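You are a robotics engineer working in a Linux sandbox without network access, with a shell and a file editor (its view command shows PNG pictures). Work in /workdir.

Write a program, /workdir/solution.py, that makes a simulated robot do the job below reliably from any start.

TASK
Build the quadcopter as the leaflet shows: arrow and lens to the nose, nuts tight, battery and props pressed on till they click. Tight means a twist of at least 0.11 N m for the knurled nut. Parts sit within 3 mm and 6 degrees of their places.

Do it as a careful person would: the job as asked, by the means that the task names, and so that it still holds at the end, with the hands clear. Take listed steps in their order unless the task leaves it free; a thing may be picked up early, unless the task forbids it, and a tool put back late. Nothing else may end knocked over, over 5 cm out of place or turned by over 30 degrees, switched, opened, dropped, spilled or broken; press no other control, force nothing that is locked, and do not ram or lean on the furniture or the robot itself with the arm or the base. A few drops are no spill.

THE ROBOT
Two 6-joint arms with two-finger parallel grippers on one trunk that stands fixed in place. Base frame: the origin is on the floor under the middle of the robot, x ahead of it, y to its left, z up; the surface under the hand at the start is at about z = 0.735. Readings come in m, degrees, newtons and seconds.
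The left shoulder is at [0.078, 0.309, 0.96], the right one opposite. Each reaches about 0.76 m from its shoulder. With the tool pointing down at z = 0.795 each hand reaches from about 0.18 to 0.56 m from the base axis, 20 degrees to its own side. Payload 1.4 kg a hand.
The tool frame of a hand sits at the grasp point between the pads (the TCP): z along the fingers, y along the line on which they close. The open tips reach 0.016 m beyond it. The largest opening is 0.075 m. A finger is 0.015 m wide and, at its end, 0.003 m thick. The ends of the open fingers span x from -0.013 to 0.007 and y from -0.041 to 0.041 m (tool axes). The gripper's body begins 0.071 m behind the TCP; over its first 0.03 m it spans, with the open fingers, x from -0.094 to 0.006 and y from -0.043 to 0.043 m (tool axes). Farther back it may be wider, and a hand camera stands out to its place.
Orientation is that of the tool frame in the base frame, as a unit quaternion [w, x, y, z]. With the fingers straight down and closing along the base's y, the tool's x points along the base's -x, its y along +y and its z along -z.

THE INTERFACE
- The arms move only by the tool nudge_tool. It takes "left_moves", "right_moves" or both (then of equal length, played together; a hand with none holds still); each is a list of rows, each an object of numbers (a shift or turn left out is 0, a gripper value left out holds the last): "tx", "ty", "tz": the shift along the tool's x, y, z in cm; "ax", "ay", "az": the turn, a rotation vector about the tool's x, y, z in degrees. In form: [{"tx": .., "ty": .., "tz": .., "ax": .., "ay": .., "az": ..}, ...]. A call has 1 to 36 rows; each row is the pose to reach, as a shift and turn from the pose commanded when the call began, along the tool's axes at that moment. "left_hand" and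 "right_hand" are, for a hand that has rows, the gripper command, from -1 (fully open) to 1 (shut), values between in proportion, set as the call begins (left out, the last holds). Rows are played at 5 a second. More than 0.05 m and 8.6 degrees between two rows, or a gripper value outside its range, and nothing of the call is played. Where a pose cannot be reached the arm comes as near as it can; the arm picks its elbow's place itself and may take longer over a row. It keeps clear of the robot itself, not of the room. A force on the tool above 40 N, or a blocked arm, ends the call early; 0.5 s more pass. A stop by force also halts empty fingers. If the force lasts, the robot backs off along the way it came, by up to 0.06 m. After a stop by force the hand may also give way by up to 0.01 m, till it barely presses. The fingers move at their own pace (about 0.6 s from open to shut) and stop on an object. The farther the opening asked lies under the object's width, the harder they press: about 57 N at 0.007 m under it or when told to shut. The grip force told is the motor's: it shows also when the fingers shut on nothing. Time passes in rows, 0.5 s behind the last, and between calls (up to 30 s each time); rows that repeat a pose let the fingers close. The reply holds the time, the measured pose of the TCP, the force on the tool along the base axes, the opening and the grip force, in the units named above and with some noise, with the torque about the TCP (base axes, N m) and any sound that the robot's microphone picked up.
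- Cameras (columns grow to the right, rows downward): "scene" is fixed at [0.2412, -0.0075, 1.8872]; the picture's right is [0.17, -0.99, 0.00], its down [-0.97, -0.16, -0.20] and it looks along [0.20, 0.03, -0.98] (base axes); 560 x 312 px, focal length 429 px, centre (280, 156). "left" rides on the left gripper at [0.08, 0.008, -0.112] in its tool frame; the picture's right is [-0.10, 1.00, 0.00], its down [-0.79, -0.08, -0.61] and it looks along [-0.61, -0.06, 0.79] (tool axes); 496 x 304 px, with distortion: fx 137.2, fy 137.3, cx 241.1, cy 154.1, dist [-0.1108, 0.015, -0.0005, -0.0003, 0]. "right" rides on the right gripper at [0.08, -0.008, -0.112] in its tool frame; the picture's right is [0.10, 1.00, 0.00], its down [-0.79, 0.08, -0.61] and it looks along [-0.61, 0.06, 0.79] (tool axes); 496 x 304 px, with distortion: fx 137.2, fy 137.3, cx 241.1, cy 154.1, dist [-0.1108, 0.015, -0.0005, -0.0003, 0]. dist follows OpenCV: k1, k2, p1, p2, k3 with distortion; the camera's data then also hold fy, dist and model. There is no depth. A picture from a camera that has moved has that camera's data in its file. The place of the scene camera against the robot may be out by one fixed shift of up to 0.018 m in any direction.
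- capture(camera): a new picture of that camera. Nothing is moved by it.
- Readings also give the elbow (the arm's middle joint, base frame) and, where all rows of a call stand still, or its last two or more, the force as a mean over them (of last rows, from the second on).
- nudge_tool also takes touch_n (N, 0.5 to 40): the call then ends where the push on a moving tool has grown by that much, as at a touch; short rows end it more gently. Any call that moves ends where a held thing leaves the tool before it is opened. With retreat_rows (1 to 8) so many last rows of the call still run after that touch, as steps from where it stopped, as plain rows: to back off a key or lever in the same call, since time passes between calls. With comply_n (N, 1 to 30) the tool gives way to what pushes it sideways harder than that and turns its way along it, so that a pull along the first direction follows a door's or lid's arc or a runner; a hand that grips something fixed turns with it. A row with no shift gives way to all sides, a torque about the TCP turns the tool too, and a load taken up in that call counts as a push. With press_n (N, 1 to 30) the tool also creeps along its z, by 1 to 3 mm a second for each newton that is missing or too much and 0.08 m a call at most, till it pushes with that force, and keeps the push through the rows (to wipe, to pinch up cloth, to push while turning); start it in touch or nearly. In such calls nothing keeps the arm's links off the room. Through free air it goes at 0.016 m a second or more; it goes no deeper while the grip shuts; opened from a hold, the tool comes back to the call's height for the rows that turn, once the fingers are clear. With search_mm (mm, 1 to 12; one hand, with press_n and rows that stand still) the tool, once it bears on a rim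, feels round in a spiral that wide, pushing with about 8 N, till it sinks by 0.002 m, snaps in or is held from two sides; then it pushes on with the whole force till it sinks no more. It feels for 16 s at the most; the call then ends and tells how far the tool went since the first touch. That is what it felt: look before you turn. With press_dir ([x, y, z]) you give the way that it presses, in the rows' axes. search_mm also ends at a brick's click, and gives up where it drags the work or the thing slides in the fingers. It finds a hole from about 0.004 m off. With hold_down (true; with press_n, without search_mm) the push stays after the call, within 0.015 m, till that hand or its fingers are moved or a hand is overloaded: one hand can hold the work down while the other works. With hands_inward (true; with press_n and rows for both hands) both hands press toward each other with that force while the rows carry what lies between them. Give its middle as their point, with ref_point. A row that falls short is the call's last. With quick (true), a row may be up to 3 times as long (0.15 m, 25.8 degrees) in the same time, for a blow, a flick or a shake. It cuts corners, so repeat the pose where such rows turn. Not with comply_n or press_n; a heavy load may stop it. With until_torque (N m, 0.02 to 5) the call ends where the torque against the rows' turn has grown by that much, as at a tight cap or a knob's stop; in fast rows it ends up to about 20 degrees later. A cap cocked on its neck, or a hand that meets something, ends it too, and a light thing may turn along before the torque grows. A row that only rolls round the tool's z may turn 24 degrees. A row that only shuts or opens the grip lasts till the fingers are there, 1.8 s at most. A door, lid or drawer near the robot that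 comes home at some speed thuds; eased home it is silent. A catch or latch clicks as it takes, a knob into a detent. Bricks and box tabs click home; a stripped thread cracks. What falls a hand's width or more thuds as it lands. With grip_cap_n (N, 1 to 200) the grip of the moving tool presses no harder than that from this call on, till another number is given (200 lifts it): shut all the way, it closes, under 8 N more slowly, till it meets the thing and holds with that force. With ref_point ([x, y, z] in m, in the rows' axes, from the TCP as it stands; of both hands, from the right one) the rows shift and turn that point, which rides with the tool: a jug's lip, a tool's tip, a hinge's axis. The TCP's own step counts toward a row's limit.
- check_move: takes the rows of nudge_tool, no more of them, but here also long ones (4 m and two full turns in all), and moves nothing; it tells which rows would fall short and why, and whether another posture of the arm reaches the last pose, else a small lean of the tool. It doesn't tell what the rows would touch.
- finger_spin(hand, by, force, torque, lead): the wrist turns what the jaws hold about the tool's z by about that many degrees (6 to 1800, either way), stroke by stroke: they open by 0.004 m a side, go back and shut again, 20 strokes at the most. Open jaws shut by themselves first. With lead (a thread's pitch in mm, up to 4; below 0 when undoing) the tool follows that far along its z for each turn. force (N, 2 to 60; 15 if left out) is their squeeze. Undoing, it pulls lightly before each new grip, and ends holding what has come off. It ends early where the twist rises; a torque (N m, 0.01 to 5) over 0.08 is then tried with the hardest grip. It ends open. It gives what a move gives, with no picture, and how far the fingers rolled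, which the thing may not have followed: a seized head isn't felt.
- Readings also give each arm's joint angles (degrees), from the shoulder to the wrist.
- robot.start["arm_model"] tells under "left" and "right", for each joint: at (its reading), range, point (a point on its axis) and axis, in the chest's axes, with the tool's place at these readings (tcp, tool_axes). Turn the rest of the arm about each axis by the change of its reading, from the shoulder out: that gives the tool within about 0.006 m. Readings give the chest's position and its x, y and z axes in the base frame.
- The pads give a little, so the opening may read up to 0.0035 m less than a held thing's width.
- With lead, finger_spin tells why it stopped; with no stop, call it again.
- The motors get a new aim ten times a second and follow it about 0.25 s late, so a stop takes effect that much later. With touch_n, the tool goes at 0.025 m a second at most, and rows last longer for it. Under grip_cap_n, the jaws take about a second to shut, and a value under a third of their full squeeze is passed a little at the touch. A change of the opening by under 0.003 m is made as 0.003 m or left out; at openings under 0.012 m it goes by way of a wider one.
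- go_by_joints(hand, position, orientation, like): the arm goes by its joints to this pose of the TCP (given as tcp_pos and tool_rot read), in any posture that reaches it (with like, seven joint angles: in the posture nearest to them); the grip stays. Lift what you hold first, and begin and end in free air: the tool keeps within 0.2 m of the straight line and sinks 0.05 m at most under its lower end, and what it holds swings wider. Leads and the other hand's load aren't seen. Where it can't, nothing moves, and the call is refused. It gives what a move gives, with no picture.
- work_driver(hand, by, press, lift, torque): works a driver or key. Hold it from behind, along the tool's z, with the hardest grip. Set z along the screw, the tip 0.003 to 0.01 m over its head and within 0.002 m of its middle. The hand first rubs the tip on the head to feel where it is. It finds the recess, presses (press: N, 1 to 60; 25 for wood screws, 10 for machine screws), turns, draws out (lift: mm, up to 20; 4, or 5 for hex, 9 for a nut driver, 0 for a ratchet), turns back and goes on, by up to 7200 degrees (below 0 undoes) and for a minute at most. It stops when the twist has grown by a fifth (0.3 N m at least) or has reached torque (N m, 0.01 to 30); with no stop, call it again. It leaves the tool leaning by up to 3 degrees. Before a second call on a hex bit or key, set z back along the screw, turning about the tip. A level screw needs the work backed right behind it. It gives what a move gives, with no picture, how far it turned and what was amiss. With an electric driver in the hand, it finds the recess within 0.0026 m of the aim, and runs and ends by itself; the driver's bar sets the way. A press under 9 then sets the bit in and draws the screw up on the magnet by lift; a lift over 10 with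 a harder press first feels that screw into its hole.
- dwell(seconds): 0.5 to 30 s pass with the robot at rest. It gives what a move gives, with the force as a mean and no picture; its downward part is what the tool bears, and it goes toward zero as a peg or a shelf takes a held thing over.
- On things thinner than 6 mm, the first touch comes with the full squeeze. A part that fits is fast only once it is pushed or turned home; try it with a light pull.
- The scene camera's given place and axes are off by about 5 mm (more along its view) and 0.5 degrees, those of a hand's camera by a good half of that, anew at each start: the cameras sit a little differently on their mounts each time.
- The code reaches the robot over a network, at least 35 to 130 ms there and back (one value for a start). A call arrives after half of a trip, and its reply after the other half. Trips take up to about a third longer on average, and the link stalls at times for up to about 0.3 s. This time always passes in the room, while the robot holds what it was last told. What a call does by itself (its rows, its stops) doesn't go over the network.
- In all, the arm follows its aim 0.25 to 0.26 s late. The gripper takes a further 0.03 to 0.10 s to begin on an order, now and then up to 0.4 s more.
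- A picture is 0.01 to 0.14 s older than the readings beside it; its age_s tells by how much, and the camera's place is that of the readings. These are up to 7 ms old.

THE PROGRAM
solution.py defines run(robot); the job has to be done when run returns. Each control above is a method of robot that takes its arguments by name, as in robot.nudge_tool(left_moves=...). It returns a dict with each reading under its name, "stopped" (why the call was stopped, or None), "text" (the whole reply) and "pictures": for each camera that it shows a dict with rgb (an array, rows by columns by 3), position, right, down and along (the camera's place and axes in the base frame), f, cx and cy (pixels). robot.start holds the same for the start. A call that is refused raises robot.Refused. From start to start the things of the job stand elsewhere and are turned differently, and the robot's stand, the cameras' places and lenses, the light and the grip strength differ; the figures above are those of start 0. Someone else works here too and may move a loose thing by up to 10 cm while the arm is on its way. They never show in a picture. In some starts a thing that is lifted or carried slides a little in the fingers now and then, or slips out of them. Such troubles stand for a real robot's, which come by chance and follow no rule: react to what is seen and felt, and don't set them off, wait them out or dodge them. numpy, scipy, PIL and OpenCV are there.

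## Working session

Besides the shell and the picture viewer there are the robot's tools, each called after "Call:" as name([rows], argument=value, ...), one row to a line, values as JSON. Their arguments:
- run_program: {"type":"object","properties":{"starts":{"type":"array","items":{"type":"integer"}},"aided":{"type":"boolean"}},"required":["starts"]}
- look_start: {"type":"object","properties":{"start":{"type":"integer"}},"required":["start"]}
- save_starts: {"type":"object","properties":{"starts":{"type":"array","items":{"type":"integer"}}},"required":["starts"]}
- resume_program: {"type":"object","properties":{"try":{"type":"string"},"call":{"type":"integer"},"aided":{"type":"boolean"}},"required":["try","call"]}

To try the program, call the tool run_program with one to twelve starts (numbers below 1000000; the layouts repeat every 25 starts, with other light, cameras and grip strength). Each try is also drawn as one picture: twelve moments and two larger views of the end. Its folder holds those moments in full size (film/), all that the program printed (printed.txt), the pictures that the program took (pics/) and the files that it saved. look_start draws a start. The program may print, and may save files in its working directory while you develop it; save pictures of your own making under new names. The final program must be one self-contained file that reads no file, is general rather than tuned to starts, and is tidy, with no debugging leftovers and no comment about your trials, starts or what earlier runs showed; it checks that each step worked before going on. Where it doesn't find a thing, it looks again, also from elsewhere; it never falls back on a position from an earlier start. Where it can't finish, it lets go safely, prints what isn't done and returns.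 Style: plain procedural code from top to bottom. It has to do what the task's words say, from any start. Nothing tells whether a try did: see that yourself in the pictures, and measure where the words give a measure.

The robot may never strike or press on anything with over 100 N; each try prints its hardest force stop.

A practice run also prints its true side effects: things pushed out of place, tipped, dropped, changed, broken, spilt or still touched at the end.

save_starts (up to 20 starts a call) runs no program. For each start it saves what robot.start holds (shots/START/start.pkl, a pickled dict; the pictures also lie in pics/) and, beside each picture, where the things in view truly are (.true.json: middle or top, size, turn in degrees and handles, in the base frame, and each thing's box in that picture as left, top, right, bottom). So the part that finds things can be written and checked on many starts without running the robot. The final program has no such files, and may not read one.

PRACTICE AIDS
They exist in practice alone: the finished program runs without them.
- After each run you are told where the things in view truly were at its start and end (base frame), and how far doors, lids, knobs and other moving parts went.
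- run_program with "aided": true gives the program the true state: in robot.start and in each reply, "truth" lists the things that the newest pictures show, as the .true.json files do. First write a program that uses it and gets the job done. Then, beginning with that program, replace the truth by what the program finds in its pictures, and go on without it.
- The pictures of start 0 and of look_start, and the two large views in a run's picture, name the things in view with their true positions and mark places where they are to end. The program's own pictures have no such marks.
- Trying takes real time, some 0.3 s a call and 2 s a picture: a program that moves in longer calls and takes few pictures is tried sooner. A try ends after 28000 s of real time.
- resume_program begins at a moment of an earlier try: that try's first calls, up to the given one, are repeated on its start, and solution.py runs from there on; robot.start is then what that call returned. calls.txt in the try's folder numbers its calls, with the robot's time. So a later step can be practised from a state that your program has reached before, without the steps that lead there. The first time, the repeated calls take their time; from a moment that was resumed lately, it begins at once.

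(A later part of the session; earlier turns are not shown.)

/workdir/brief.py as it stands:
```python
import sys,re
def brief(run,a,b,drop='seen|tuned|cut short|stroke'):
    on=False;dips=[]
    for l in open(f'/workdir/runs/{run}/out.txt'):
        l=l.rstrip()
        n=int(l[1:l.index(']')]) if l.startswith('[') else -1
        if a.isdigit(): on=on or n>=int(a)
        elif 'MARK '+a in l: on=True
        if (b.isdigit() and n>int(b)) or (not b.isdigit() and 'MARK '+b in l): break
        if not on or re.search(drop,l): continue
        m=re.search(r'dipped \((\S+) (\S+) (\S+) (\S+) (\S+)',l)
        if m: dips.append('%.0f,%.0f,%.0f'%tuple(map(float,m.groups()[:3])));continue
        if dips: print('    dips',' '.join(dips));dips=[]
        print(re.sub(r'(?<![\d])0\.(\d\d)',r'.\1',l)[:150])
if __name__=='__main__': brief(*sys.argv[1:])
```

```bash
cd /workdir; for d in runs/026*; do echo "== $d: $(grep -E 'Not done|is built|Error' $d/out.txt | tail -1) $(tail -1 $d/out.txt)"; done; cat odd.py | head -30; python3 odd.py "" $(cd runs; ls -d 026*) | cut -c1-1200
```

```text
== runs/026_start127: [1218] The quadcopter is built. [1218] real 5557 s cpu 307 s
== runs/026_start133: [1299] The quadcopter is built. [1299] real 6813 s cpu 346 s
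== runs/026_start134: [1364] The quadcopter is built. [1364] real 7597 s cpu 321 s
== runs/026_start135: [1341] The quadcopter is built. [1341] real 6270 s cpu 383 s
== runs/026_start139: [1090] The quadcopter is built. [1090] real 6764 s cpu 166 s
== runs/026_start140: [1140] The quadcopter is built. [1140] real 5814 s cpu 221 s
== runs/026_start144: [1087] The quadcopter is built. [1087] real 5114 s cpu 485 s
== runs/026_start146: [1369] The quadcopter is built. [1369] real 8395 s cpu 177 s
== runs/026_start148: [1121] The quadcopter is built. [1121] real 5956 s cpu 164 s
== runs/026_start154: [1393] The quadcopter is built. [1393] real 8374 s cpu 222 s
== runs/026_start167: [1507] The quadcopter is built. [1507] real 8428 s cpu 508 s
== runs/026_start170: [469] Not done: clamp, driver, camera, autopilot, deck, nut 1, nut 2, nut 3, nut 4, battery, green prop 1, green prop 2, orange prop 1, orange prop 2. [469] real 1242 s cpu 127 s
import sys,re
def odd(run,upto='nut 1'):
    out=[];dips=0;cur=''
    for l in open(f'/workdir/runs/{run}/out.txt'):
        l=re.sub(r'(?<![\d])0\.(\d\d)',r'.\1',l.rstrip());n=l[1:l.find(']')];w=l.split()[1:]
        if not w: continue
        if 'dipped' in l: dips+=1;continue
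        if w[0] in('seen','tuned') or 'has slid' in l:
            if 'has slid' in l: cur+=' slid@'+n
            continue
        if dips: cur+=' D%d'%dips;dips=0
        if w[0]=='MARK':
            out.append(cur);cur='%s@%s:'%(' '.join(w[1:-2]),n)
            if upto and 'MARK '+upto in l: break
        elif w[0]=='PLAN':
            m=re.search(r'PLAN (.*) (left|right) (False|\(.*\)) (\d+) \S+ (\S+) (\S+) (\S+)',l)
            cur+=' |%s%s%s w%.0f t%.0f/%.0f'%('' if cur.startswith(m[1]+'@') else m[1]+' ',m[2][0],'~'+m[4] if m[3]=='False' else '',float(m[5]),float(m[6]),float(m[7]))
        elif w[0]=='there?':
            if float(w[2])<.55 or float(w[3])<.3: cur+=' ?%s(%s %s %s)'%(n,w[2],w[3],' '.join(w[4:]).replace('(','').replace(')',''))
        elif w[0]=='lifted':
            if float(w[2])<.5: cur+=' L'+w[2]
        elif w[0]=='seated?':
            if float(w[2])<.5 or max(abs(float(x.strip('()'))) for x in w[3:6])>1.8: cur+=' S%s(%s)'%(n,' '.join(w[2:]))
        elif 'not between' in l: cur+=' LOST@'+n
        elif w[0]=='NOPLAN': cur+=' NOPLAN@'+n
        elif w[0]=='TEXT' and 'torque' not in l: cur+=' T@%s[%s]'%(n,re.sub(r'stopped in row \d+ \(\w+ hand\): ','',l[l.find('TEXT')+5:])[:28])
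        elif w[0]=='pressed': cur+=' P'+w[1]
        elif w[0]=='round': cur+=' R(%s z%s)'%(' '.join(w[2:4]),w[6])
        elif 'not where' in l: cur+=' OFF@'+n
        elif w[0] in('Not','The','Traceback'): cur+=' '+' '.join(w)[:120]
== 026_start127
   arm 2@43: |nut 2 r~2 w16 t5/5 |nut 3 r~2 w16 t10/10 |l~2 w16 t15/15 |r w16 t20/20 D2
   arm 3@115: |r~2 w16 t0/0 |r w16 t30/30 D2
   arm 1@156: |l~2 w16 t15/15 |r w16 t5/5 D1
   camera@296: |r w20 t35/35 D6
   nut 1@454: |r w16 t25/25 |r w16 t25/25 D1 R(220 10.0 z2.5))
   nut 2@588: |r w16 t15/15 D1 R(225 5.0 z11.3)) R(225 5.0 z.27)) S645(.49 (-.11 -.20 -.01 -.01 .00 .41))
   battery@646: |r w32 t15/15 D1 P16 T@667[heard: snap] P24
   green prop 2@672: |r w14 t35/35 D1 P16 T@697[heard: snap] P24
   orange prop 2@702: |l~2 w14 t51/31 |r w14 t20/20 D2 P16 P24 T@750[heard: snap] P31
   green prop 1@755: |r w14 t1/0 T@765[the held thing left the tool] |r~2 w14 t0/0 LOST@767 |r w14 t15/15 D1 P16 T@790[heard: snap] P24
   orange prop 1@795: |r w14 t1/0 D2 P16 P24 T@833[heard: snap] P31
   end@1216: The quadcopter is built.
== 026_start133
   arm 2@41: |autopilot l~2 w41 t40/40 |l~2 w16 t25/25 |r w16 t45/45 D1
   arm 3@97: |l~2 w16 t0/0 ?101(.04 -.32 ) |l~2 w16 t5/5 |l w16 t50/50 ?122(.49 .09 .49 1.0 182 177) |l w16 t50/50 ?128(.49 .07 .50 .76 181 176) |l w16 t50/50 ?134(.44 .08 .51 .49 181 175) D1
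   arm 1@158: |l~2 w28 t45/45 |l w16 t35/35 D1
   arm 4@197: |l~2 w28 t32/40 ?199(.60 .18 .27 2.0 10.6 92) |r w16 t20/20 D1
   clamp@242: |r w13 t31/30 ?244(.31 -.02 .35 .47 8.3 12.1) |r w13 t30/30 LOST@263 |r w46 t30/30 |r w46 t30/30 D4
   driver@308: |r w44 t30/30 ?310(.37 .21 .57 .31 11.2 .30) |r w44 t30/30 D1
   camera@332: |l~2 w31 t20/20 |r w20 t25/25 D2
   nut 3@580: |r~2 w16 t20/45 ?582(.38 .66 .56 90 7.3 179) |r~2 w16 t35/42 ?588(.21 .52 .64 90 4.9 37) |r~2 w16 t20/45 ?594(.40 .63 .67 90 10.8 136) |r w16 t40/40 D1 R(95 45 z-1.1))
   battery@771: |r w32 t35/35 D1 T@795[heard: snap] P16
   green prop 1@800: |r~2 w14 t1/0 |l w14 t50/50 D2 P16 T@839[heard: snap] P24
   orange prop 2@844: |r~2 w14 t33/46 |r w14 t40/40 D2 P16 P24 T@884[the arm was blocked; the com] P31 T@886[heard: snap] T@886[the arm was blocked; the com] P38
   green prop 2@892: |r~2 w14 t16/55 |r w14 t5/5 D2 D2 P16 T@950[heard: snap] P24
   orange prop 1@955: |r~3 w20 t11/9 |l~2 w14 t49/40 |l w14 t15/15 D1 P16 P24 P31 T@1007[heard: snap] T@1007[the arm was blocked; the com] P38
   end@1297: The quadcopter is built.
== 026_start134
   arm 4@70: |l~2 w16 t10/10 |r w16 t50/50 D1
   arm 3@113: |l~2 w16 t10/10 ?117(.03 -.34 ) |l~2 w16 t10/10 |r w16 t25/25 D1
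   clamp@198: |r w13 t35/35 ?202(.63 .24 .24 .46 7.4 .89) D1
   deck@295: |r~2 w28 t20/20 |r w44 t40/40 D1
   nut 4@592: |r~2 w16 t29/38 ?594(.34 .52 .48 90 10.4 138) |l~2503 w12 t14/36 ?602(.19 .50 .66 90 17.1 166) |r~2 w16 t30/35 ?610(.34 .28 .56 90 17.1 120) ?623(.26 .03 .34 .01 6.0 5.7) |l w16 t35/35 ?631(.52 .79 .80 .26 1.1 15.2) D3 R(100 40 z1.8))
   battery@719: |r~2502 w32 t10/10 |r w32 t35/35 D1 T@759[heard: snap] P16
   green prop 2@764: |r~2 w14 t22/56 |l w14 t45/45 L.47 |l w14 t45/45 D2 D1 T@823[heard: snap] P16
   orange prop 1@828: |r w14 t40/41 D2 D2 D2 P16 P24 T@896[heard: snap] T@896[the arm was blocked; the com] P31
   green prop 1@902: |r~2 w14 t20/20 ?904(.21 .31 .30 1.6 13.4 178) |r~2 w14 t20/20 |r~2 w14 t20/20 ?920(.31 .13 .27 1.3 12.4 175) |r~2 w14 t15/15 ?926(.36 .11 .28 1.4 11.5 1.6) |r~2 w14 t29/62 ?932(.23 .07 .20 .44 21 92) |r w14 t10/10 ?938(.28 .32 .45 166 33 167) |r w14 t10/10 ?949(.08 -.02 .15 95 17.1 179) |r~2 w14 t26/39 |r w14 t10/10 D2 P16 P24 T@991[heard: snap] P31
   orange prop 2@996: |r~2 w14 t6/59 ?998(.61 .27 .27 89 .44 2.4) |l w14 t15/15 D2 D2 P16 T@1059[heard: snap] P24
   end@1362: The quadcopter is built.
== 026_start135
   arm 1@43: |deck r~2 w44 t10/10 |nut 4 r~2 w16 t0/0 L.49 |nut 4 r~2 w16 t1/0 |r w16 t15/15 D5
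   camera@247: |l w20 t35/35 ?251(.01 -.24 ) |l w20 t35/35 D2
   deck@303: |r w44 t15/15 ?305(.51 .75 .75 .26 .40 .41) D1
   nut 4@444: |r w16 t10/10 T@452[the held thing left the tool] LOST@453 |r w16 t10/10 T@469[the held thing left the tool] LOST@470 |r w16 t10/10 L.48 |r w16 t10/10 D1 R(230 .00 z1.6))
   nut 1@536: |r w16 t10/10 D15 R(225 5.0 z2.4)) S638(.34 (.01 -.25 -.00 -.00 .00 .38))
   battery@639: |r w32 t15/15 ?641(.52 .79 .79 .46 .74 1.1) D1 P16 T@659[heard: snap] P24
   green prop 1@664: |r~2 w14 t29/46 ?680(.54 .68 .69 .70 .18 1.9) |r w14 t35/35 D2 P16 P24 T@704[heard: snap] T@704[the arm was blocked; the com] P31
   orange prop 1@710: |r~2 w14 t11/54 |r w14 t15/15 |r w14 t15/15 D2 P16 T@746[heard: snap] P24
   green prop 2@751: |r~3 w20 t4/14 |l~2 w14 t42/36 |r w14 t0/0 D1 P16 P24 T@807[heard: snap] P31
   orange prop 2@812: |r~3 w20 t6/6 ?814(.91 .27 .30 91 .57 3.7) ?827(.84 .23 .22 91 .60 .76) |l~2 w14 t32/46 ?831(.94 .20 .20 91 .36 1.0) |r w14 t0/0 D2 P16 T@873[heard: snap] P24
   check@878: T@887[the held thing left the tool]
   end@1339: The quadcopter is built.
== 026_start139
   arm 2@41: |nut 2 l~2 w16 t15/15 |green prop 1 r~2 w14 t44/31 |l w16 t45/45 D1
   arm 1@102: |l~2 w16 t25/25 |r w16 t50/50 D1
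   arm 4@183: |l~2 w16 t40/40 ?185(.02 -.27 ) |l~2 w16 t45/45 |r w16 t25/25 D1
   clamp@230: |r w13 t35/35 LOST@238 |l w13 t36/35 ?246(.78 .22 .16 6.1 3.5 6.1) D1 LOST@266
   camera@298: |l~2 w31 t30/30 |l w20 t35/35 D1
   autopilot@334: |l w41 t52/45 L.39 |l w41 t52/45 D1
   deck@357: |r~2 w28 t20/20 |r w44 t40/40 D1
   nut 3@561: |l w16 t45/45 ?565(.43 .50 .46 .13 2.0 45) |l w16 t45/45 ?575(.48 .50 .49 .10 1.3 60) D3 R(90 55 z.79)) S669(.38 (.24 -.29 -.00 -.00 .00 .50))
   battery@749: |r w32 t40/40 D1 P16 T@777[heard: snap] P24
   green prop 1@782: |l w14 t50/50 D2 slid@825 D2 P16 T@840[heard: snap] P24
   orange prop 1@845: |r w14 t39/40 D2 P16 T@873[heard: snap] P24
   green prop 2@878: |r~2 w14 t17/56 |r w14 t10/10 D2 T@911[heard: snap] P16
   orange prop 2@916: |r~2 w14 t32/60 LOST@924 |r w14 t30/31 |r w14 t30/31 D2 P16 T@961[heard: snap] P24
   end@1088: The quadcopter is built.
== 026_start140
   arm 2@43: |camera l~2 w20 t40/40 |nut 1 r~2 w16 t10/10 |l w16 t45/45 |l w16 t45/45 D3
   arm 3@122: |l~2 w16 t5/5 |r w16 t40/40 D1
   arm 4@206: |l~3 w28 t13/60 |r~2 w16 t5/5 |r w16 t15/15 D1
   clamp@261: |r w46 t30/30 LOST@272 |r w13 t25/25 ?282(.76 .28 .28 .94 4.6 1.6) D1
   autopilot@350: |l w41 t46/40 L.49 |l w41 t47/40 D1 S376(.46 (-.42 .23 -.05 -.06 -.00 -.29))
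   nut 4@630: |l w16 t25/25 ?634(.49 .77 .77 .17 1.2 .58) |l w16 t25/25 D1 R(120 20.0 z3.0)) S714(.44 (-.44 -.37 -.00 -.00 -.00 1.3))
   battery@715: |r w32 t25/25 D1 T@740[heard: snap] P16
   green prop 2@745: |r~2 w14 t37/36 |l w14 t35/35 D2 D2 P16 T@805[heard: snap] P24
   orange prop 1@810: |r w14 t30/30 D2 P16 T@831[heard: snap] P24
   green prop 1@836: |r~2 w14 t13/49 ?851(.17 .14 .73 .74 10.6 1.3) |r w14 t5/5 D2 P16 P24 T@875[heard: snap] P31
   orange prop 2@880: |r~2 w14 t34/55 ?882(.82 .20 .21 91 .60 2.5) T@890[right hand out of reach, app] |l w14 t5/5 D1 P16 P24 T@921[heard: snap] P31
   end@1138: The quadcopter is built.
== 026_start144
   arm 1@41: |driver r~2 w44 t5/5 |r w16 t45/45 D1
   arm 4@84: |l~2 w16 t5/5 |r w16 t40/40 D1
   arm 3@132: |l w16 t30/30 T@144[the held thing left the tool] |l~2 w16 t23/30 LOST@146 |l w16 t25/25 D1
   arm 2@174: |l~2 w16 t10/10 |r w16 t15/15 D1
   camera@263: |l~2 w20 t30/30 |r w20 t15/15 D2
   autopilot@301: |l w41 t44/45 L.47 |l w41 t46/45 D1
   nut 4@430: |r w16 t35/35 |r w16 t35/35 ?436(.00 -.16 ) |r w16 t35/35 D1 R(110 35 z2.4))
   nut 3@583: NOPLAN@583 |l~2 w16 t6/60 L.40 |l~2 w16 t6/60 |r w16 t25/25 D1 R(220 10.0 z.82)) S663(.44 (-.17 -.10 .01 .01 .01 .20))
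   battery@664: |r w32 t25/25 ?666(.49 .79 .76 .43 .99 2.3) |r w32 t25/25 D1 T@692[heard: snap] P16
   green prop 2@697: |r~2 w14 t4/59 |l w14 t40/40 D2 D2 D2 P16 T@780[heard: snap] P24
   orange prop 2@785: |r~2 w14 t33/55 ?789(.96 .22 .26 91 .46 3.3) |r w14 t30/30 D2 P16 T@824[heard: snap] P24
   green prop 1@829: |r~3 w20 t1/1 |l~2 w14 t52/40 |r w14 t0/0 D2 T@888[heard: snap] P16
   orange prop 1@893: |r~3 w20 t2/1 |r~2 w14 t51/40 |l w14 t10/10 D1 P16 T@944[heard: snap] P24
   end@1085: The quadcopter is built.
== 026_start146
   arm 2@43: |deck r~2 w44 t40/40 |nut 1 l~2 w16 t30/30 |l~2 w16 t0/0 |r w16 t50/50 D1
   arm 4@118: |l~2 w28 t45/45 |r w28 t55/55 D1
   arm 1@193: |l~2 w16 t50/50 ?208(.41 .05 .28 1.3 174 147) |r w16 t35/35 D1
   camera@290: |l w20 t50/50 |l w20 t50/50 D6
   autopilot@343: |l~2 w41 t45/50 |r w41 t45/45 D1
   nut 3@404: |r w16 t50/50 L.27 |r w16 t51/50 D1 R(90 55 z3.0))
   battery@760: |r w32 t55/55 |r~2 w32 t54/55 |r w32 t40/40 D1 T@828[heard: snap] P16
   green prop 2@833: |r~3 w14 t51/40 |r~2 w14 t30/30 |l w14 t62/63 L.00 |l w14 t63/63 D2 D2 T@905[heard: snap] P16
   orange prop 2@910: |r w14 t51/51 ?914(.80 .15 .15 1.1 1.5 179) L.48 |r w14 t51/51 D2 D2 D2 D2 P16 T@990[heard: snap] P24
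   green prop 1@995: |r w14 t15/15 D2 D2 P16 P24 T@1042[heard: snap] P31
   orange prop 1@1047: |r w14 t30/30 D2 P16 T@1075[heard: snap] P24
   check@1080: T@1300[the held thing left the tool]
   end@1367: The quadcopter is built.
== 026_start148
   arm 2@41: |autopilot r~2 w41 t45/45 |l~2 w16 t0/0 |r w16 t45/45 D1
   arm 3@104: |l~2 w16 t0/0 |l w16 t50/50 D1
   arm 1@147: |l~2 w28 t35/35 |l w16 t35/35 D1
   arm 4@184: |l~2 w16 t15/15 |r w16 t30/30 D1
   clamp@227: |r w13 t30/30 LOST@236 |r w46 t30/30 ?246(.63 .29 .27 2.5 3.6 2.6) D1
   driver@274: |l~2 w44 t25/30 L.45 |l~2 w44 t26/31 |r w44 t35/35 D1
   camera@314: |l~2502 w31 t55/55 |l~2502 w31 t50/50 |l~2 w34 t50/50 |r w20 t25/25 D2
   deck@377: |r~2 w28 t20/20 |r w44 t35/35 ?394(.51 .69 .69 .44 .09 .33) D1
   nut 4@659: |r w16 t30/30 ?661(.51 .61 .51 90 10.3 93) D5 R(105 30 z2.3))
   battery@758: |r w32 t35/35 ?760(.44 .75 .75 .27 .72 1.1) |r w32 t35/35 ?766(.53 .75 .75 .28 .53 3.6) D1 T@801[heard: snap] P16
   green prop 2@806: |r~2 w14 t31/60 |l w14 t50/50 D2 D2 T@879[heard: snap] P16 S883(.73 (-2.3 1.1 .93 .55 .67 -.01))
   orange prop 2@884: |r~2 w14 t32/55 |r w14 t40/40 D2 P16 P24 T@923[heard: snap] T@923[the arm was blocked; the com] P31
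   green prop 1@929: |r~2 w14 t53/40 |r w14 t10/10 L.46 |r w14 t11/10 D2 P16 P24 T@971[heard: snap] P31
   orange prop 1@976: |r w14 t25/25 D2 P16 T@999[heard: snap] P24
   end@1119: The quadcopter is built.
== 026_start154
   arm 2@41: |deck r~2 w28 t35/35 |nut 1 r~2 w16 t20/20 |nut 2 l~2 w16 t15/15 |l w16 t45/45 D1
   arm 3@113: |l~2 w16 t0/0 |r w16 t50/50 D1
   arm 1@155: |l~2 w28 t25/25 |l w16 t25/25 D1
   arm 4@193: |l~2 w16 t5/5 |r w16 t35/35 D1
   camera@281: |l~2 w31 t45/45 |l w20 t30/30 D1
   autopilot@321: |l w41 t38/45 T@334[the held thing left the tool] |l~2 w41 t38/45 LOST@336 |l w41 t40/45 D1
   nut 2@553: |l w16 t45/45 slid@562 |l w16 t46/58 D3 R(85 55 z.97))
   battery@727: |r w32 t45/45 D1 P16 T@754[heard: snap] P24
   green prop 1@759: |r~2 w14 t2/0 |l w14 t45/45 D2 D2 P16 P24 T@822[heard: snap] T@822[the arm was blocked; the com] P31 S827(.78 (-2.1 .72 .74 .11 .64 -.35))
   orange prop 2@828: |r~2 w14 t50/40 LOST@839 |r~2 w14 t51/40 ?858(1.00 .26 .26 .25 .06 180) |r w14 t50/50 D2 D2 P16 T@912[heard: snap] T@912[the arm was blocked; the com] P24
   green prop 2@918: |r~2 w14 t40/36 |r w14 t15/15 D2 D2 T@988[heard: snap] P16
   orange prop 1@993: |r~3 w14 t23/53 ?1010(.89 .16 .19 89 .65 1.9) |r~2 w14 t34/41 ?1027(.81 .19 .19 .40 .19 .40) |l w14 t10/10 D2 P16 T@1050[heard: snap] P24
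   end@1391: The quadcopter is built.
== 026_start167
   arm 4@41: |nut 2 r~2 w16 t15/15 |r w16 t50/50 D1
   arm 3@84: |l~2 w16 t20/20 |l w16 t50/50 ?103(.70 .20 .47 7.0 184 178) |l w16 t50/50 ?107(.72 .24 .24 .90 1.2 .80) D1
   arm 1@152: |l~2 w16 t45/45 |r w16 t25/25 D1
   driver@218: |l w44 t40/40 L.40 |l w44 t40/40 D1
   autopilot@271: |l~2 w41 t34/45 L.46 |l~2 w41 t34/45 |r w41 t45/45 D1
   deck@312: |r~2 w28 t35/35 |r w44 t40/40 D1
   nut 3@517: |l w16 t45/45 D3 R(85 55 z4.0)) S611(.27 (.41 -.58 -.01 -.00 .00 -.01))
   nut 4@612: |l w16 t35/35 ?614(.10 .37 .57 90 10.3 126) |r~2 w16 t35/42 ?622(.27 .56 .58 90 8.0 122) |r~2 w16 t25/40 ?628(.23 .54 .65 90 12.2 165) |r~2 w16 t35/42 ?634(.41 .43 .46 90 15.3 136) |r~2 w16 t35/42 ?644(.40 .48 .56 90 3.6 51) |l~2 w16 t20/57 ?652(.35 .37 .38 90 12.7 151) |r~2 w16 t35/42 ?660(.28 .45 .48 90 11.8 151) |r~2 w16 t31/44 ?666(.43 .58 .58 90 14.7 149) L.39 |r~2 w16 t33/44 ?681(.17 -.05 .31 90 8.8 
   battery@787: |r w32 t35/35 slid@802 D1 T@826[heard: snap] P16
   green prop 2@831: |r~2 w14 t42/36 |l w14 t45/45 D1 P16 P24 |l~2 w14 t46/45 |l w14 t45/45 L.49 |l w14 t45/45 D2 D2 P16 P24 T@941[heard: snap] T@941[the arm was blocked; the com] P31
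   orange prop 1@947: |r w14 t41/40 D2 P16 P24 T@971[heard: snap] T@971[the arm was blocked; the com] P31
   green prop 1@977: |r~2 w14 t41/36 |r w14 t10/10 D2 P16 T@1017[heard: snap] P24
   orange prop 2@1022: |r~2 w14 t42/36 |l w14 t15/15 D2 T@1063[heard: snap] P16
   check@1068: T@1311[the held thing left the tool]
   end@1505: The quadcopter is built.
== 026_start170
   arm 2@43: |battery r~2 w32 t50/50 |l~3 w16 t20/20 |r~2 w16 t10/10 |r w16 t50/50 D1
   arm 4@121: |l~2 w28 t30/30 |r w28 t55/55 OFF@150 D8
   arm 1@228: |l~2 w28 t45/45 |r w16 t35/35 D1
   clamp@272: |r w13 t45/45 LOST@281 |l w13 t50/50 ?289(.70 .15 .16 1.7 9.2 1.9) LOST@295 |l~2 w46 t6/5 T@307[the held thing left the tool] LOST@309 |l~2 w46 t10/10 T@320[the held thing left the tool] LOST@322 |r w13 t45/45 ?330(.79 .28 .25 1.4 7.7 1.2) LOST@337 |l~2 w46 t21/20 T@350[the held thing left the tool] LOST@352 |l w13 t52/45 ?358(.71 .19 .17 8.6 3.6 2.7) slid@370 D1 S380(.76 (-.24 .29 3.2 -1.1 .10 -.49)) |r w
   end@467: Not done: clamp, driver, camera, autopilot, deck, nut 1, nut 2, nut 3, nut 4, battery, green prop 1, green prop 2, orang
```

```bash
cd /workdir && ls runs | tail -14 && wc -l src/*.py && python3 brief.py 026_start170 255 400 2>&1 | cut -c1-220 | head -230
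```

```text
025_start142
025_start145
026_start127
026_start133
026_start134
026_start135
026_start139
026_start140
026_start144
026_start146
026_start148
026_start154
026_start167
026_start170
    75 src/a_math.py
    95 src/b_solid.py
   102 src/c_parts.py
   110 src/d_cam.py
    73 src/e_arm.py
   187 src/f_belief.py
   184 src/g_see.py
   133 src/h_room.py
   190 src/i_move.py
   178 src/j_find.py
   170 src/k_spot.py
   278 src/l_plan.py
   335 src/m_skill.py
   233 src/n_fix.py
   172 src/o_job.py
  2515 total
[256] lifted (99 .67 2.7) 15.2 (.93 .32)
[258] over (101 .72 2.1) (553 .88 1.8) (-2.2 -3.5 19.4 -.38 .83 -.17) (19.8 48 74 30 75 -21)
    dips 0,-1,-6
[265]    down (.35 -1.1 29 .03 -.06 -.06) (-.70 -.89 -.31)
[266]    down (.42 -.76 16.5 -.07 .02 -.11) (.72 -.01 -1.6)
[267]    down (.14 -.61 5.2 -.01 -.16 -.01) (-1.6 -.69 -1.4)
[268]    down (.67 -.45 -1.4 -.05 -.06 -.01) (-.69 -.29 -.61)
[271] seated? 113 .62 (.02 .04 -1.7 -.64 -.16 .09)
[272] MARK clamp t=624 real=785
[272] PLAN clamp right (.00 .00) 1 2.6 13.4 45 45
[274] there? 128 .85 .31 ((.28 1.3 (7.2 1.2)))
[277] down (.19 -1.6 -2.3 -.42 .30 -.11) (1.0 1.3 -.19) (48 59 74 4.6 91 3.0)
[278] down (-.44 -.06 -.83 -.27 .17 -.00) (1.2 1.2 -.18) (48 59 74 4.7 91 2.9)
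[281] clamp is not between the fingers
[287] PLAN clamp left (.00 .00) 1 3.3 13.4 50 50
[289] there? 134 .70 .15 ((.16 1.7 (9.2 1.9)))
[292] down (.52 -.31 -.92 -.02 .00 -.06) (-.29 .30 -.30) (3.0 31 132 -22 58 -31)
[295] clamp is not between the fingers
[299] PLAN clamp left False 2 5.1 46 5.6 5.0
[301] there? 157 .91 .40 ((.40 .87 (2.6 .67)))
[304] down (.17 -1.7 -2.1 -.18 .05 -.16) (.70 -.21 -.19) (18.2 50 80 51 85 -72)
[305] down (.77 .83 -.57 .13 .06 .05) (.51 .60 .01) (18.4 50 80 50 85 -72)
[307] TEXT stopped in row 2 (left hand): the held thing left the tool; the commanded pose is now the measured one
[309] clamp is not between the fingers
[313] PLAN clamp left False 2 5.3 46 9.7 10.0
[315] there? 160 .91 .37 ((.36 1.00 (2.0 .45)))
[318] down (.87 -.28 -1.3 -.15 .09 -.18) (-.69 -.19 -1.1) (14.7 50 80 43 91 14.5)
[320] TEXT stopped in row 2 (left hand): the held thing left the tool; the commanded pose is now the measured one
[322] clamp is not between the fingers
[326] PLAN clamp right (.00 .00) 1 5.6 13.4 45 45
[330] there? 128 .79 .28 ((.25 1.4 (7.7 1.2)))
[333] down (-.81 -2.8 -3.0 -.45 .24 -.13) (-.10 .40 .20) (48 58 75 4.0 92 3.5)
[334] down (.60 1.3 -1.5 -.05 -.04 .15) (-.42 -1.7 -.00) (48 58 76 3.9 92 3.5)
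[337] clamp is not between the fingers
[343] PLAN clamp left False 2 6.2 46 21 20.0
[345] there? 172 .95 .47 ((.48 .75 (1.6 .22)))
[348] down (-.37 -.18 -1.6 -.01 .07 -.03) (-.01 .70 1.2) (14.8 49 81 46 70 -71)
[350] TEXT stopped in row 2 (left hand): the held thing left the tool; the commanded pose is now the measured one
[352] clamp is not between the fingers
[356] PLAN clamp left (.00 .00) 1 4.5 13.4 52 45
[358] there? 142 .71 .19 ((.17 8.6 (3.6 2.7)))
[361] down (-2.1 .25 -2.8 .16 .44 -.03) (-.30 -.60 -.40) (5.7 31 141 -36 62 -33)
[362] down (3.8 -.58 1.5 .08 -.26 -.03) (-1.4 .31 -.62) (5.7 31 142 -37 62 -33)
[363] down (-5.6 .75 -4.4 .20 .84 -.03) (-.51 -.09 .49) (5.8 31 140 -36 62 -33)
[368] lifted (69 .66 1.6) 12.6 (2.7 1.2)
[370] clamp has slid in the fingers
[370] over (90 .67 2.3) (851 .72 5.5) (-1.5 2.2 23 1.4 -2.0 -.45) (25 56 65 18.2 76 -15.6)
    dips -2,1,-7
[375]    down (-.97 .14 23 .05 .32 -.01) (.40 -.20 -.29)
[376]    down (-1.7 .82 9.5 .09 .41 -.00) (-.49 .80 -.11)
[377]    down (-.87 -.51 .78 -.03 .14 -.10) (-1.1 .71 .38)
[380] seated? 90 .76 (-.24 .29 3.2 -1.1 .10 -.49)
[380] PLAN clamp right (.00 .00) 1 6.6 13.4 44 45
[384] there? 91 .69 -.00 ((.02 20 (12.1 42)))
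```

```bash
cd /workdir && cat src/o_job.py
```

```text
# ---------------------------------------------------------------- the job

def is_seated(name, view):
    """Whether the view shows the part in its seat."""
    share = view['fits'].get(name, (0, 0, 0))[1]
    miss = twist_between(goal_of(name), THINGS[name]['T'])
    dbg('seated?', view['fits'].get(name, (0,))[0], share, miss * TW)
    miss[5] *= SEATS[THINGS[name]['kind']][1] > 15
    return share > 0.45 and np.linalg.norm(miss[:3]) < 0.0026 and np.linalg.norm(miss[3:]) < np.radians(5)


def note_fitted(name, fast=True):
    """Takes a part to be in its seat from now on."""
    thing = THINGS[name]
    carrier = carrier_of(thing['kind'], thing['seat'])
    A = thing_slopes(name) - lever(THINGS[carrier]['T'][:3, 3], thing['T'][:3, 3]) @ thing_slopes(carrier)
    learn(A[:5], twist_between(thing['T'], goal_of(name))[:5], spreads((.4, .4, .3), .5)[:5])
    thing.update(placed=True, fast=fast)


def send_home(name, clicks):
    """Lowers and presses a held part that has entered its seat; tells whether it is to be let go there.

    A nut that passes the start of the thread is upside down.
    """
    thing, kind = THINGS[name], THINGS[name]['kind']
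    slide_down(name, 0 if kind in CLIPPED or kind == 'nut' else 4)
    if not is_held(name) or WORLD['clicks'] > clicks and kind in CLIPPED:
        return True
    if not is_in_line(name):
        return False
    height = height_over(name, goal_of(name))
    if kind == 'nut' and height < 0.0012:
        dbg('UPSIDE DOWN', name, height / MM)
        over = thing['T'] @ END_FOR_END
        thing['T'] = over @ pose(R=turn(2, heading(-over[2, :3]) - 90))
        return False
    if kind in CLIPPED:
        press(name, (16, 24, 31, 38, 44))
        miss = twist_between(goal_of(name), place_of(name))
        return WORLD['clicks'] > clicks or not is_held(name) or np.hypot(*miss[:2]) < 0.003 and miss[2] < 0.0035
    if kind != 'nut' and height > 0.002:
        press(name, (6,))
    return True


def fasten(name):
    """Brings a held part into its seat and makes it fast there; if that works, it is noted as fitted."""
    thing, clicks = THINGS[name], WORLD['clicks']
    kind, hand = thing['kind'], thing['hand']
    if insert(name):
        if not send_home(name, clicks):
            return
    elif thing['hand'] or gap_between(thing['T'], goal_of(name, SEATS[kind][2]))[0] > 12:
        return
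    if not is_held(name):
        put(name, goal_of(name, 2), spreads((1, 1, 2), (2, 2, 6)))
    thing['hold'] = hand, inverse(place_of(name)) @ tool_pose(hand)
    let_go(name, hand)
    jostle(0.4, 0.5)
    if kind == 'nut':
        tight = screw_down(name)
        if thing['known']:
            note_fitted(name, tight)
    elif is_seated(name, look(hand)) and kind not in CLIPPED or kind in CLIPPED and WORLD['clicks'] > clicks:
        note_fitted(name)


def fit(name, aside=False):
    """Takes a part and fits it to a seat, or only sets it aside; tells whether that has been done."""
    thing, anew, looked_again = THINGS[name], False, False
    for attempt in range(12):
        if not thing['known'] and not find_again(name):
            break
        move = plan(name, aside or anew and bool(thing['hand']))
        for skew in (25, -25, 38, -38):
            if move is None and not thing['hand']:
                move = plan(name, True, skew)
        if move is None:
            dbg('NOPLAN', name, thing['hand'])
            if thing['hand']:
                put_down_anywhere(name)
            elif looked_again:
                break
            else:
                thing['known'], looked_again = False, True
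            continue
        dbg('PLAN', name, move['hand'], move['seat'] is not None and move['seat'][:2, 3] / MM, move['steps'] + move['skew'] * 100, move['cost'], move['width'] / MM,
              180 - lean(place_of(name) @ move['grasp']), 180 - lean(move['to'] @ move['grasp']))
        anew, thing['seat'] = bool(move['skew']), move['seat']
        if not thing['hand'] and not take(name, move):
            continue
        if move['seat'] is None:
            set_down(name, move['to'])
            if aside and not thing['hand'] and name not in in_the_way():
                return True
        else:
            fasten(name)
            if thing['placed']:
                return True
            anew = True
            thing.setdefault('failed', []).append((move['grasp'], move['width']))
    if thing['hand']:
        put_down_anywhere(name)
    return False


def put_down_anywhere(name):
    """Sets a held part down on free ground in whatever attitude lets it fall and topple least."""
    thing, maps, rng = THINGS[name], terrain(), np.random.default_rng(0)
    hand, spots = thing['hand'], free_ground(maps)
    spots = spots[rng.integers(len(spots), size=3000)]
    tools = pose(spots, pointing(hand, spots, *rng.uniform((-20, -100, -60), (55, 100, 60), (3000, 3)).T))
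    points = carry(tools @ thing['T'], SKIN[thing['kind']][::3])
    tools = shifted(tools, -points[..., 2].min(1, keepdims=True) * UP)
    fall = (-headroom(maps, tools, thing['width'] + 0.005)).clip(0)
    parts = shifted(tools, fall[:, None] * UP) @ thing['T']
    costs = fall / 0.003 + lean(parts) / 30 + reach_costs(hand, tools, 0.02) + 10 * np.linalg.norm(spots, axis=1)
    costs[(height_at(maps[8], points) != 0).any(1) | (height_at(FROM_SITE, points) < 16).any(1)] += 100
    set_down(name, parts[costs.argmin()])


def site_distance(name):
    """How many mm a part lies from where the frame and the motor arms come to be."""
    return height_at(FROM_SITE, carry(THINGS[name]['T'], SKIN[THINGS[name]['kind']])).min()


def in_the_way():
    return [name for name, thing in THINGS.items() if thing['known'] and not thing['placed'] and site_distance(name) < 14]


STEPS = ['arm'] * 4 + ['clamp', 'driver', 'camera', 'autopilot', 'deck'] + ['nut'] * 4 + ['battery'] + [
    'green prop', 'orange prop'] * 2


def build():
    """Goes through the leaflet's steps in their order, as long as each one works."""
    for kind in STEPS[sum(thing['placed'] for thing in THINGS.values()) - 1:]:
        names = sorted((name for name, thing in THINGS.items() if thing['kind'] == kind and not thing['placed']),
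                       key=site_distance)
        mark(names[0])
        for other in in_the_way() if kind == 'arm' else []:
            if other != names[0]:
                fit(other, aside=True)
        if not any(fit(name) for name in names):
            return
    for leeway in (0.0015, 0.002, 0.0025):
        mark('check')
        if not any([square_up(name, leeway) for name in THINGS if 'prop' in name]):
            break


def run(robot):
    if not resumed(robot):
        begin_belief(robot.start)
        begin_arms(robot)
        if not find_board():
            print('Not done: the project board was not found, so nothing was built.')
            return
        find_parts(survey())
        dbg('missing', [name for name, thing in THINGS.items() if not thing['known']])
        for name, thing in THINGS.items():
            if not thing['known']:
                find_again(name)
    build()
    mark('end')
    for hand in SIDE:
        travel(hand, PARKED)
    undone = [name for name, thing in THINGS.items() if name != 'frame' and not thing.get('fast')]
    print('Not done: ' + ', '.join(undone) + '.' if undone else 'The quadcopter is built.')
```

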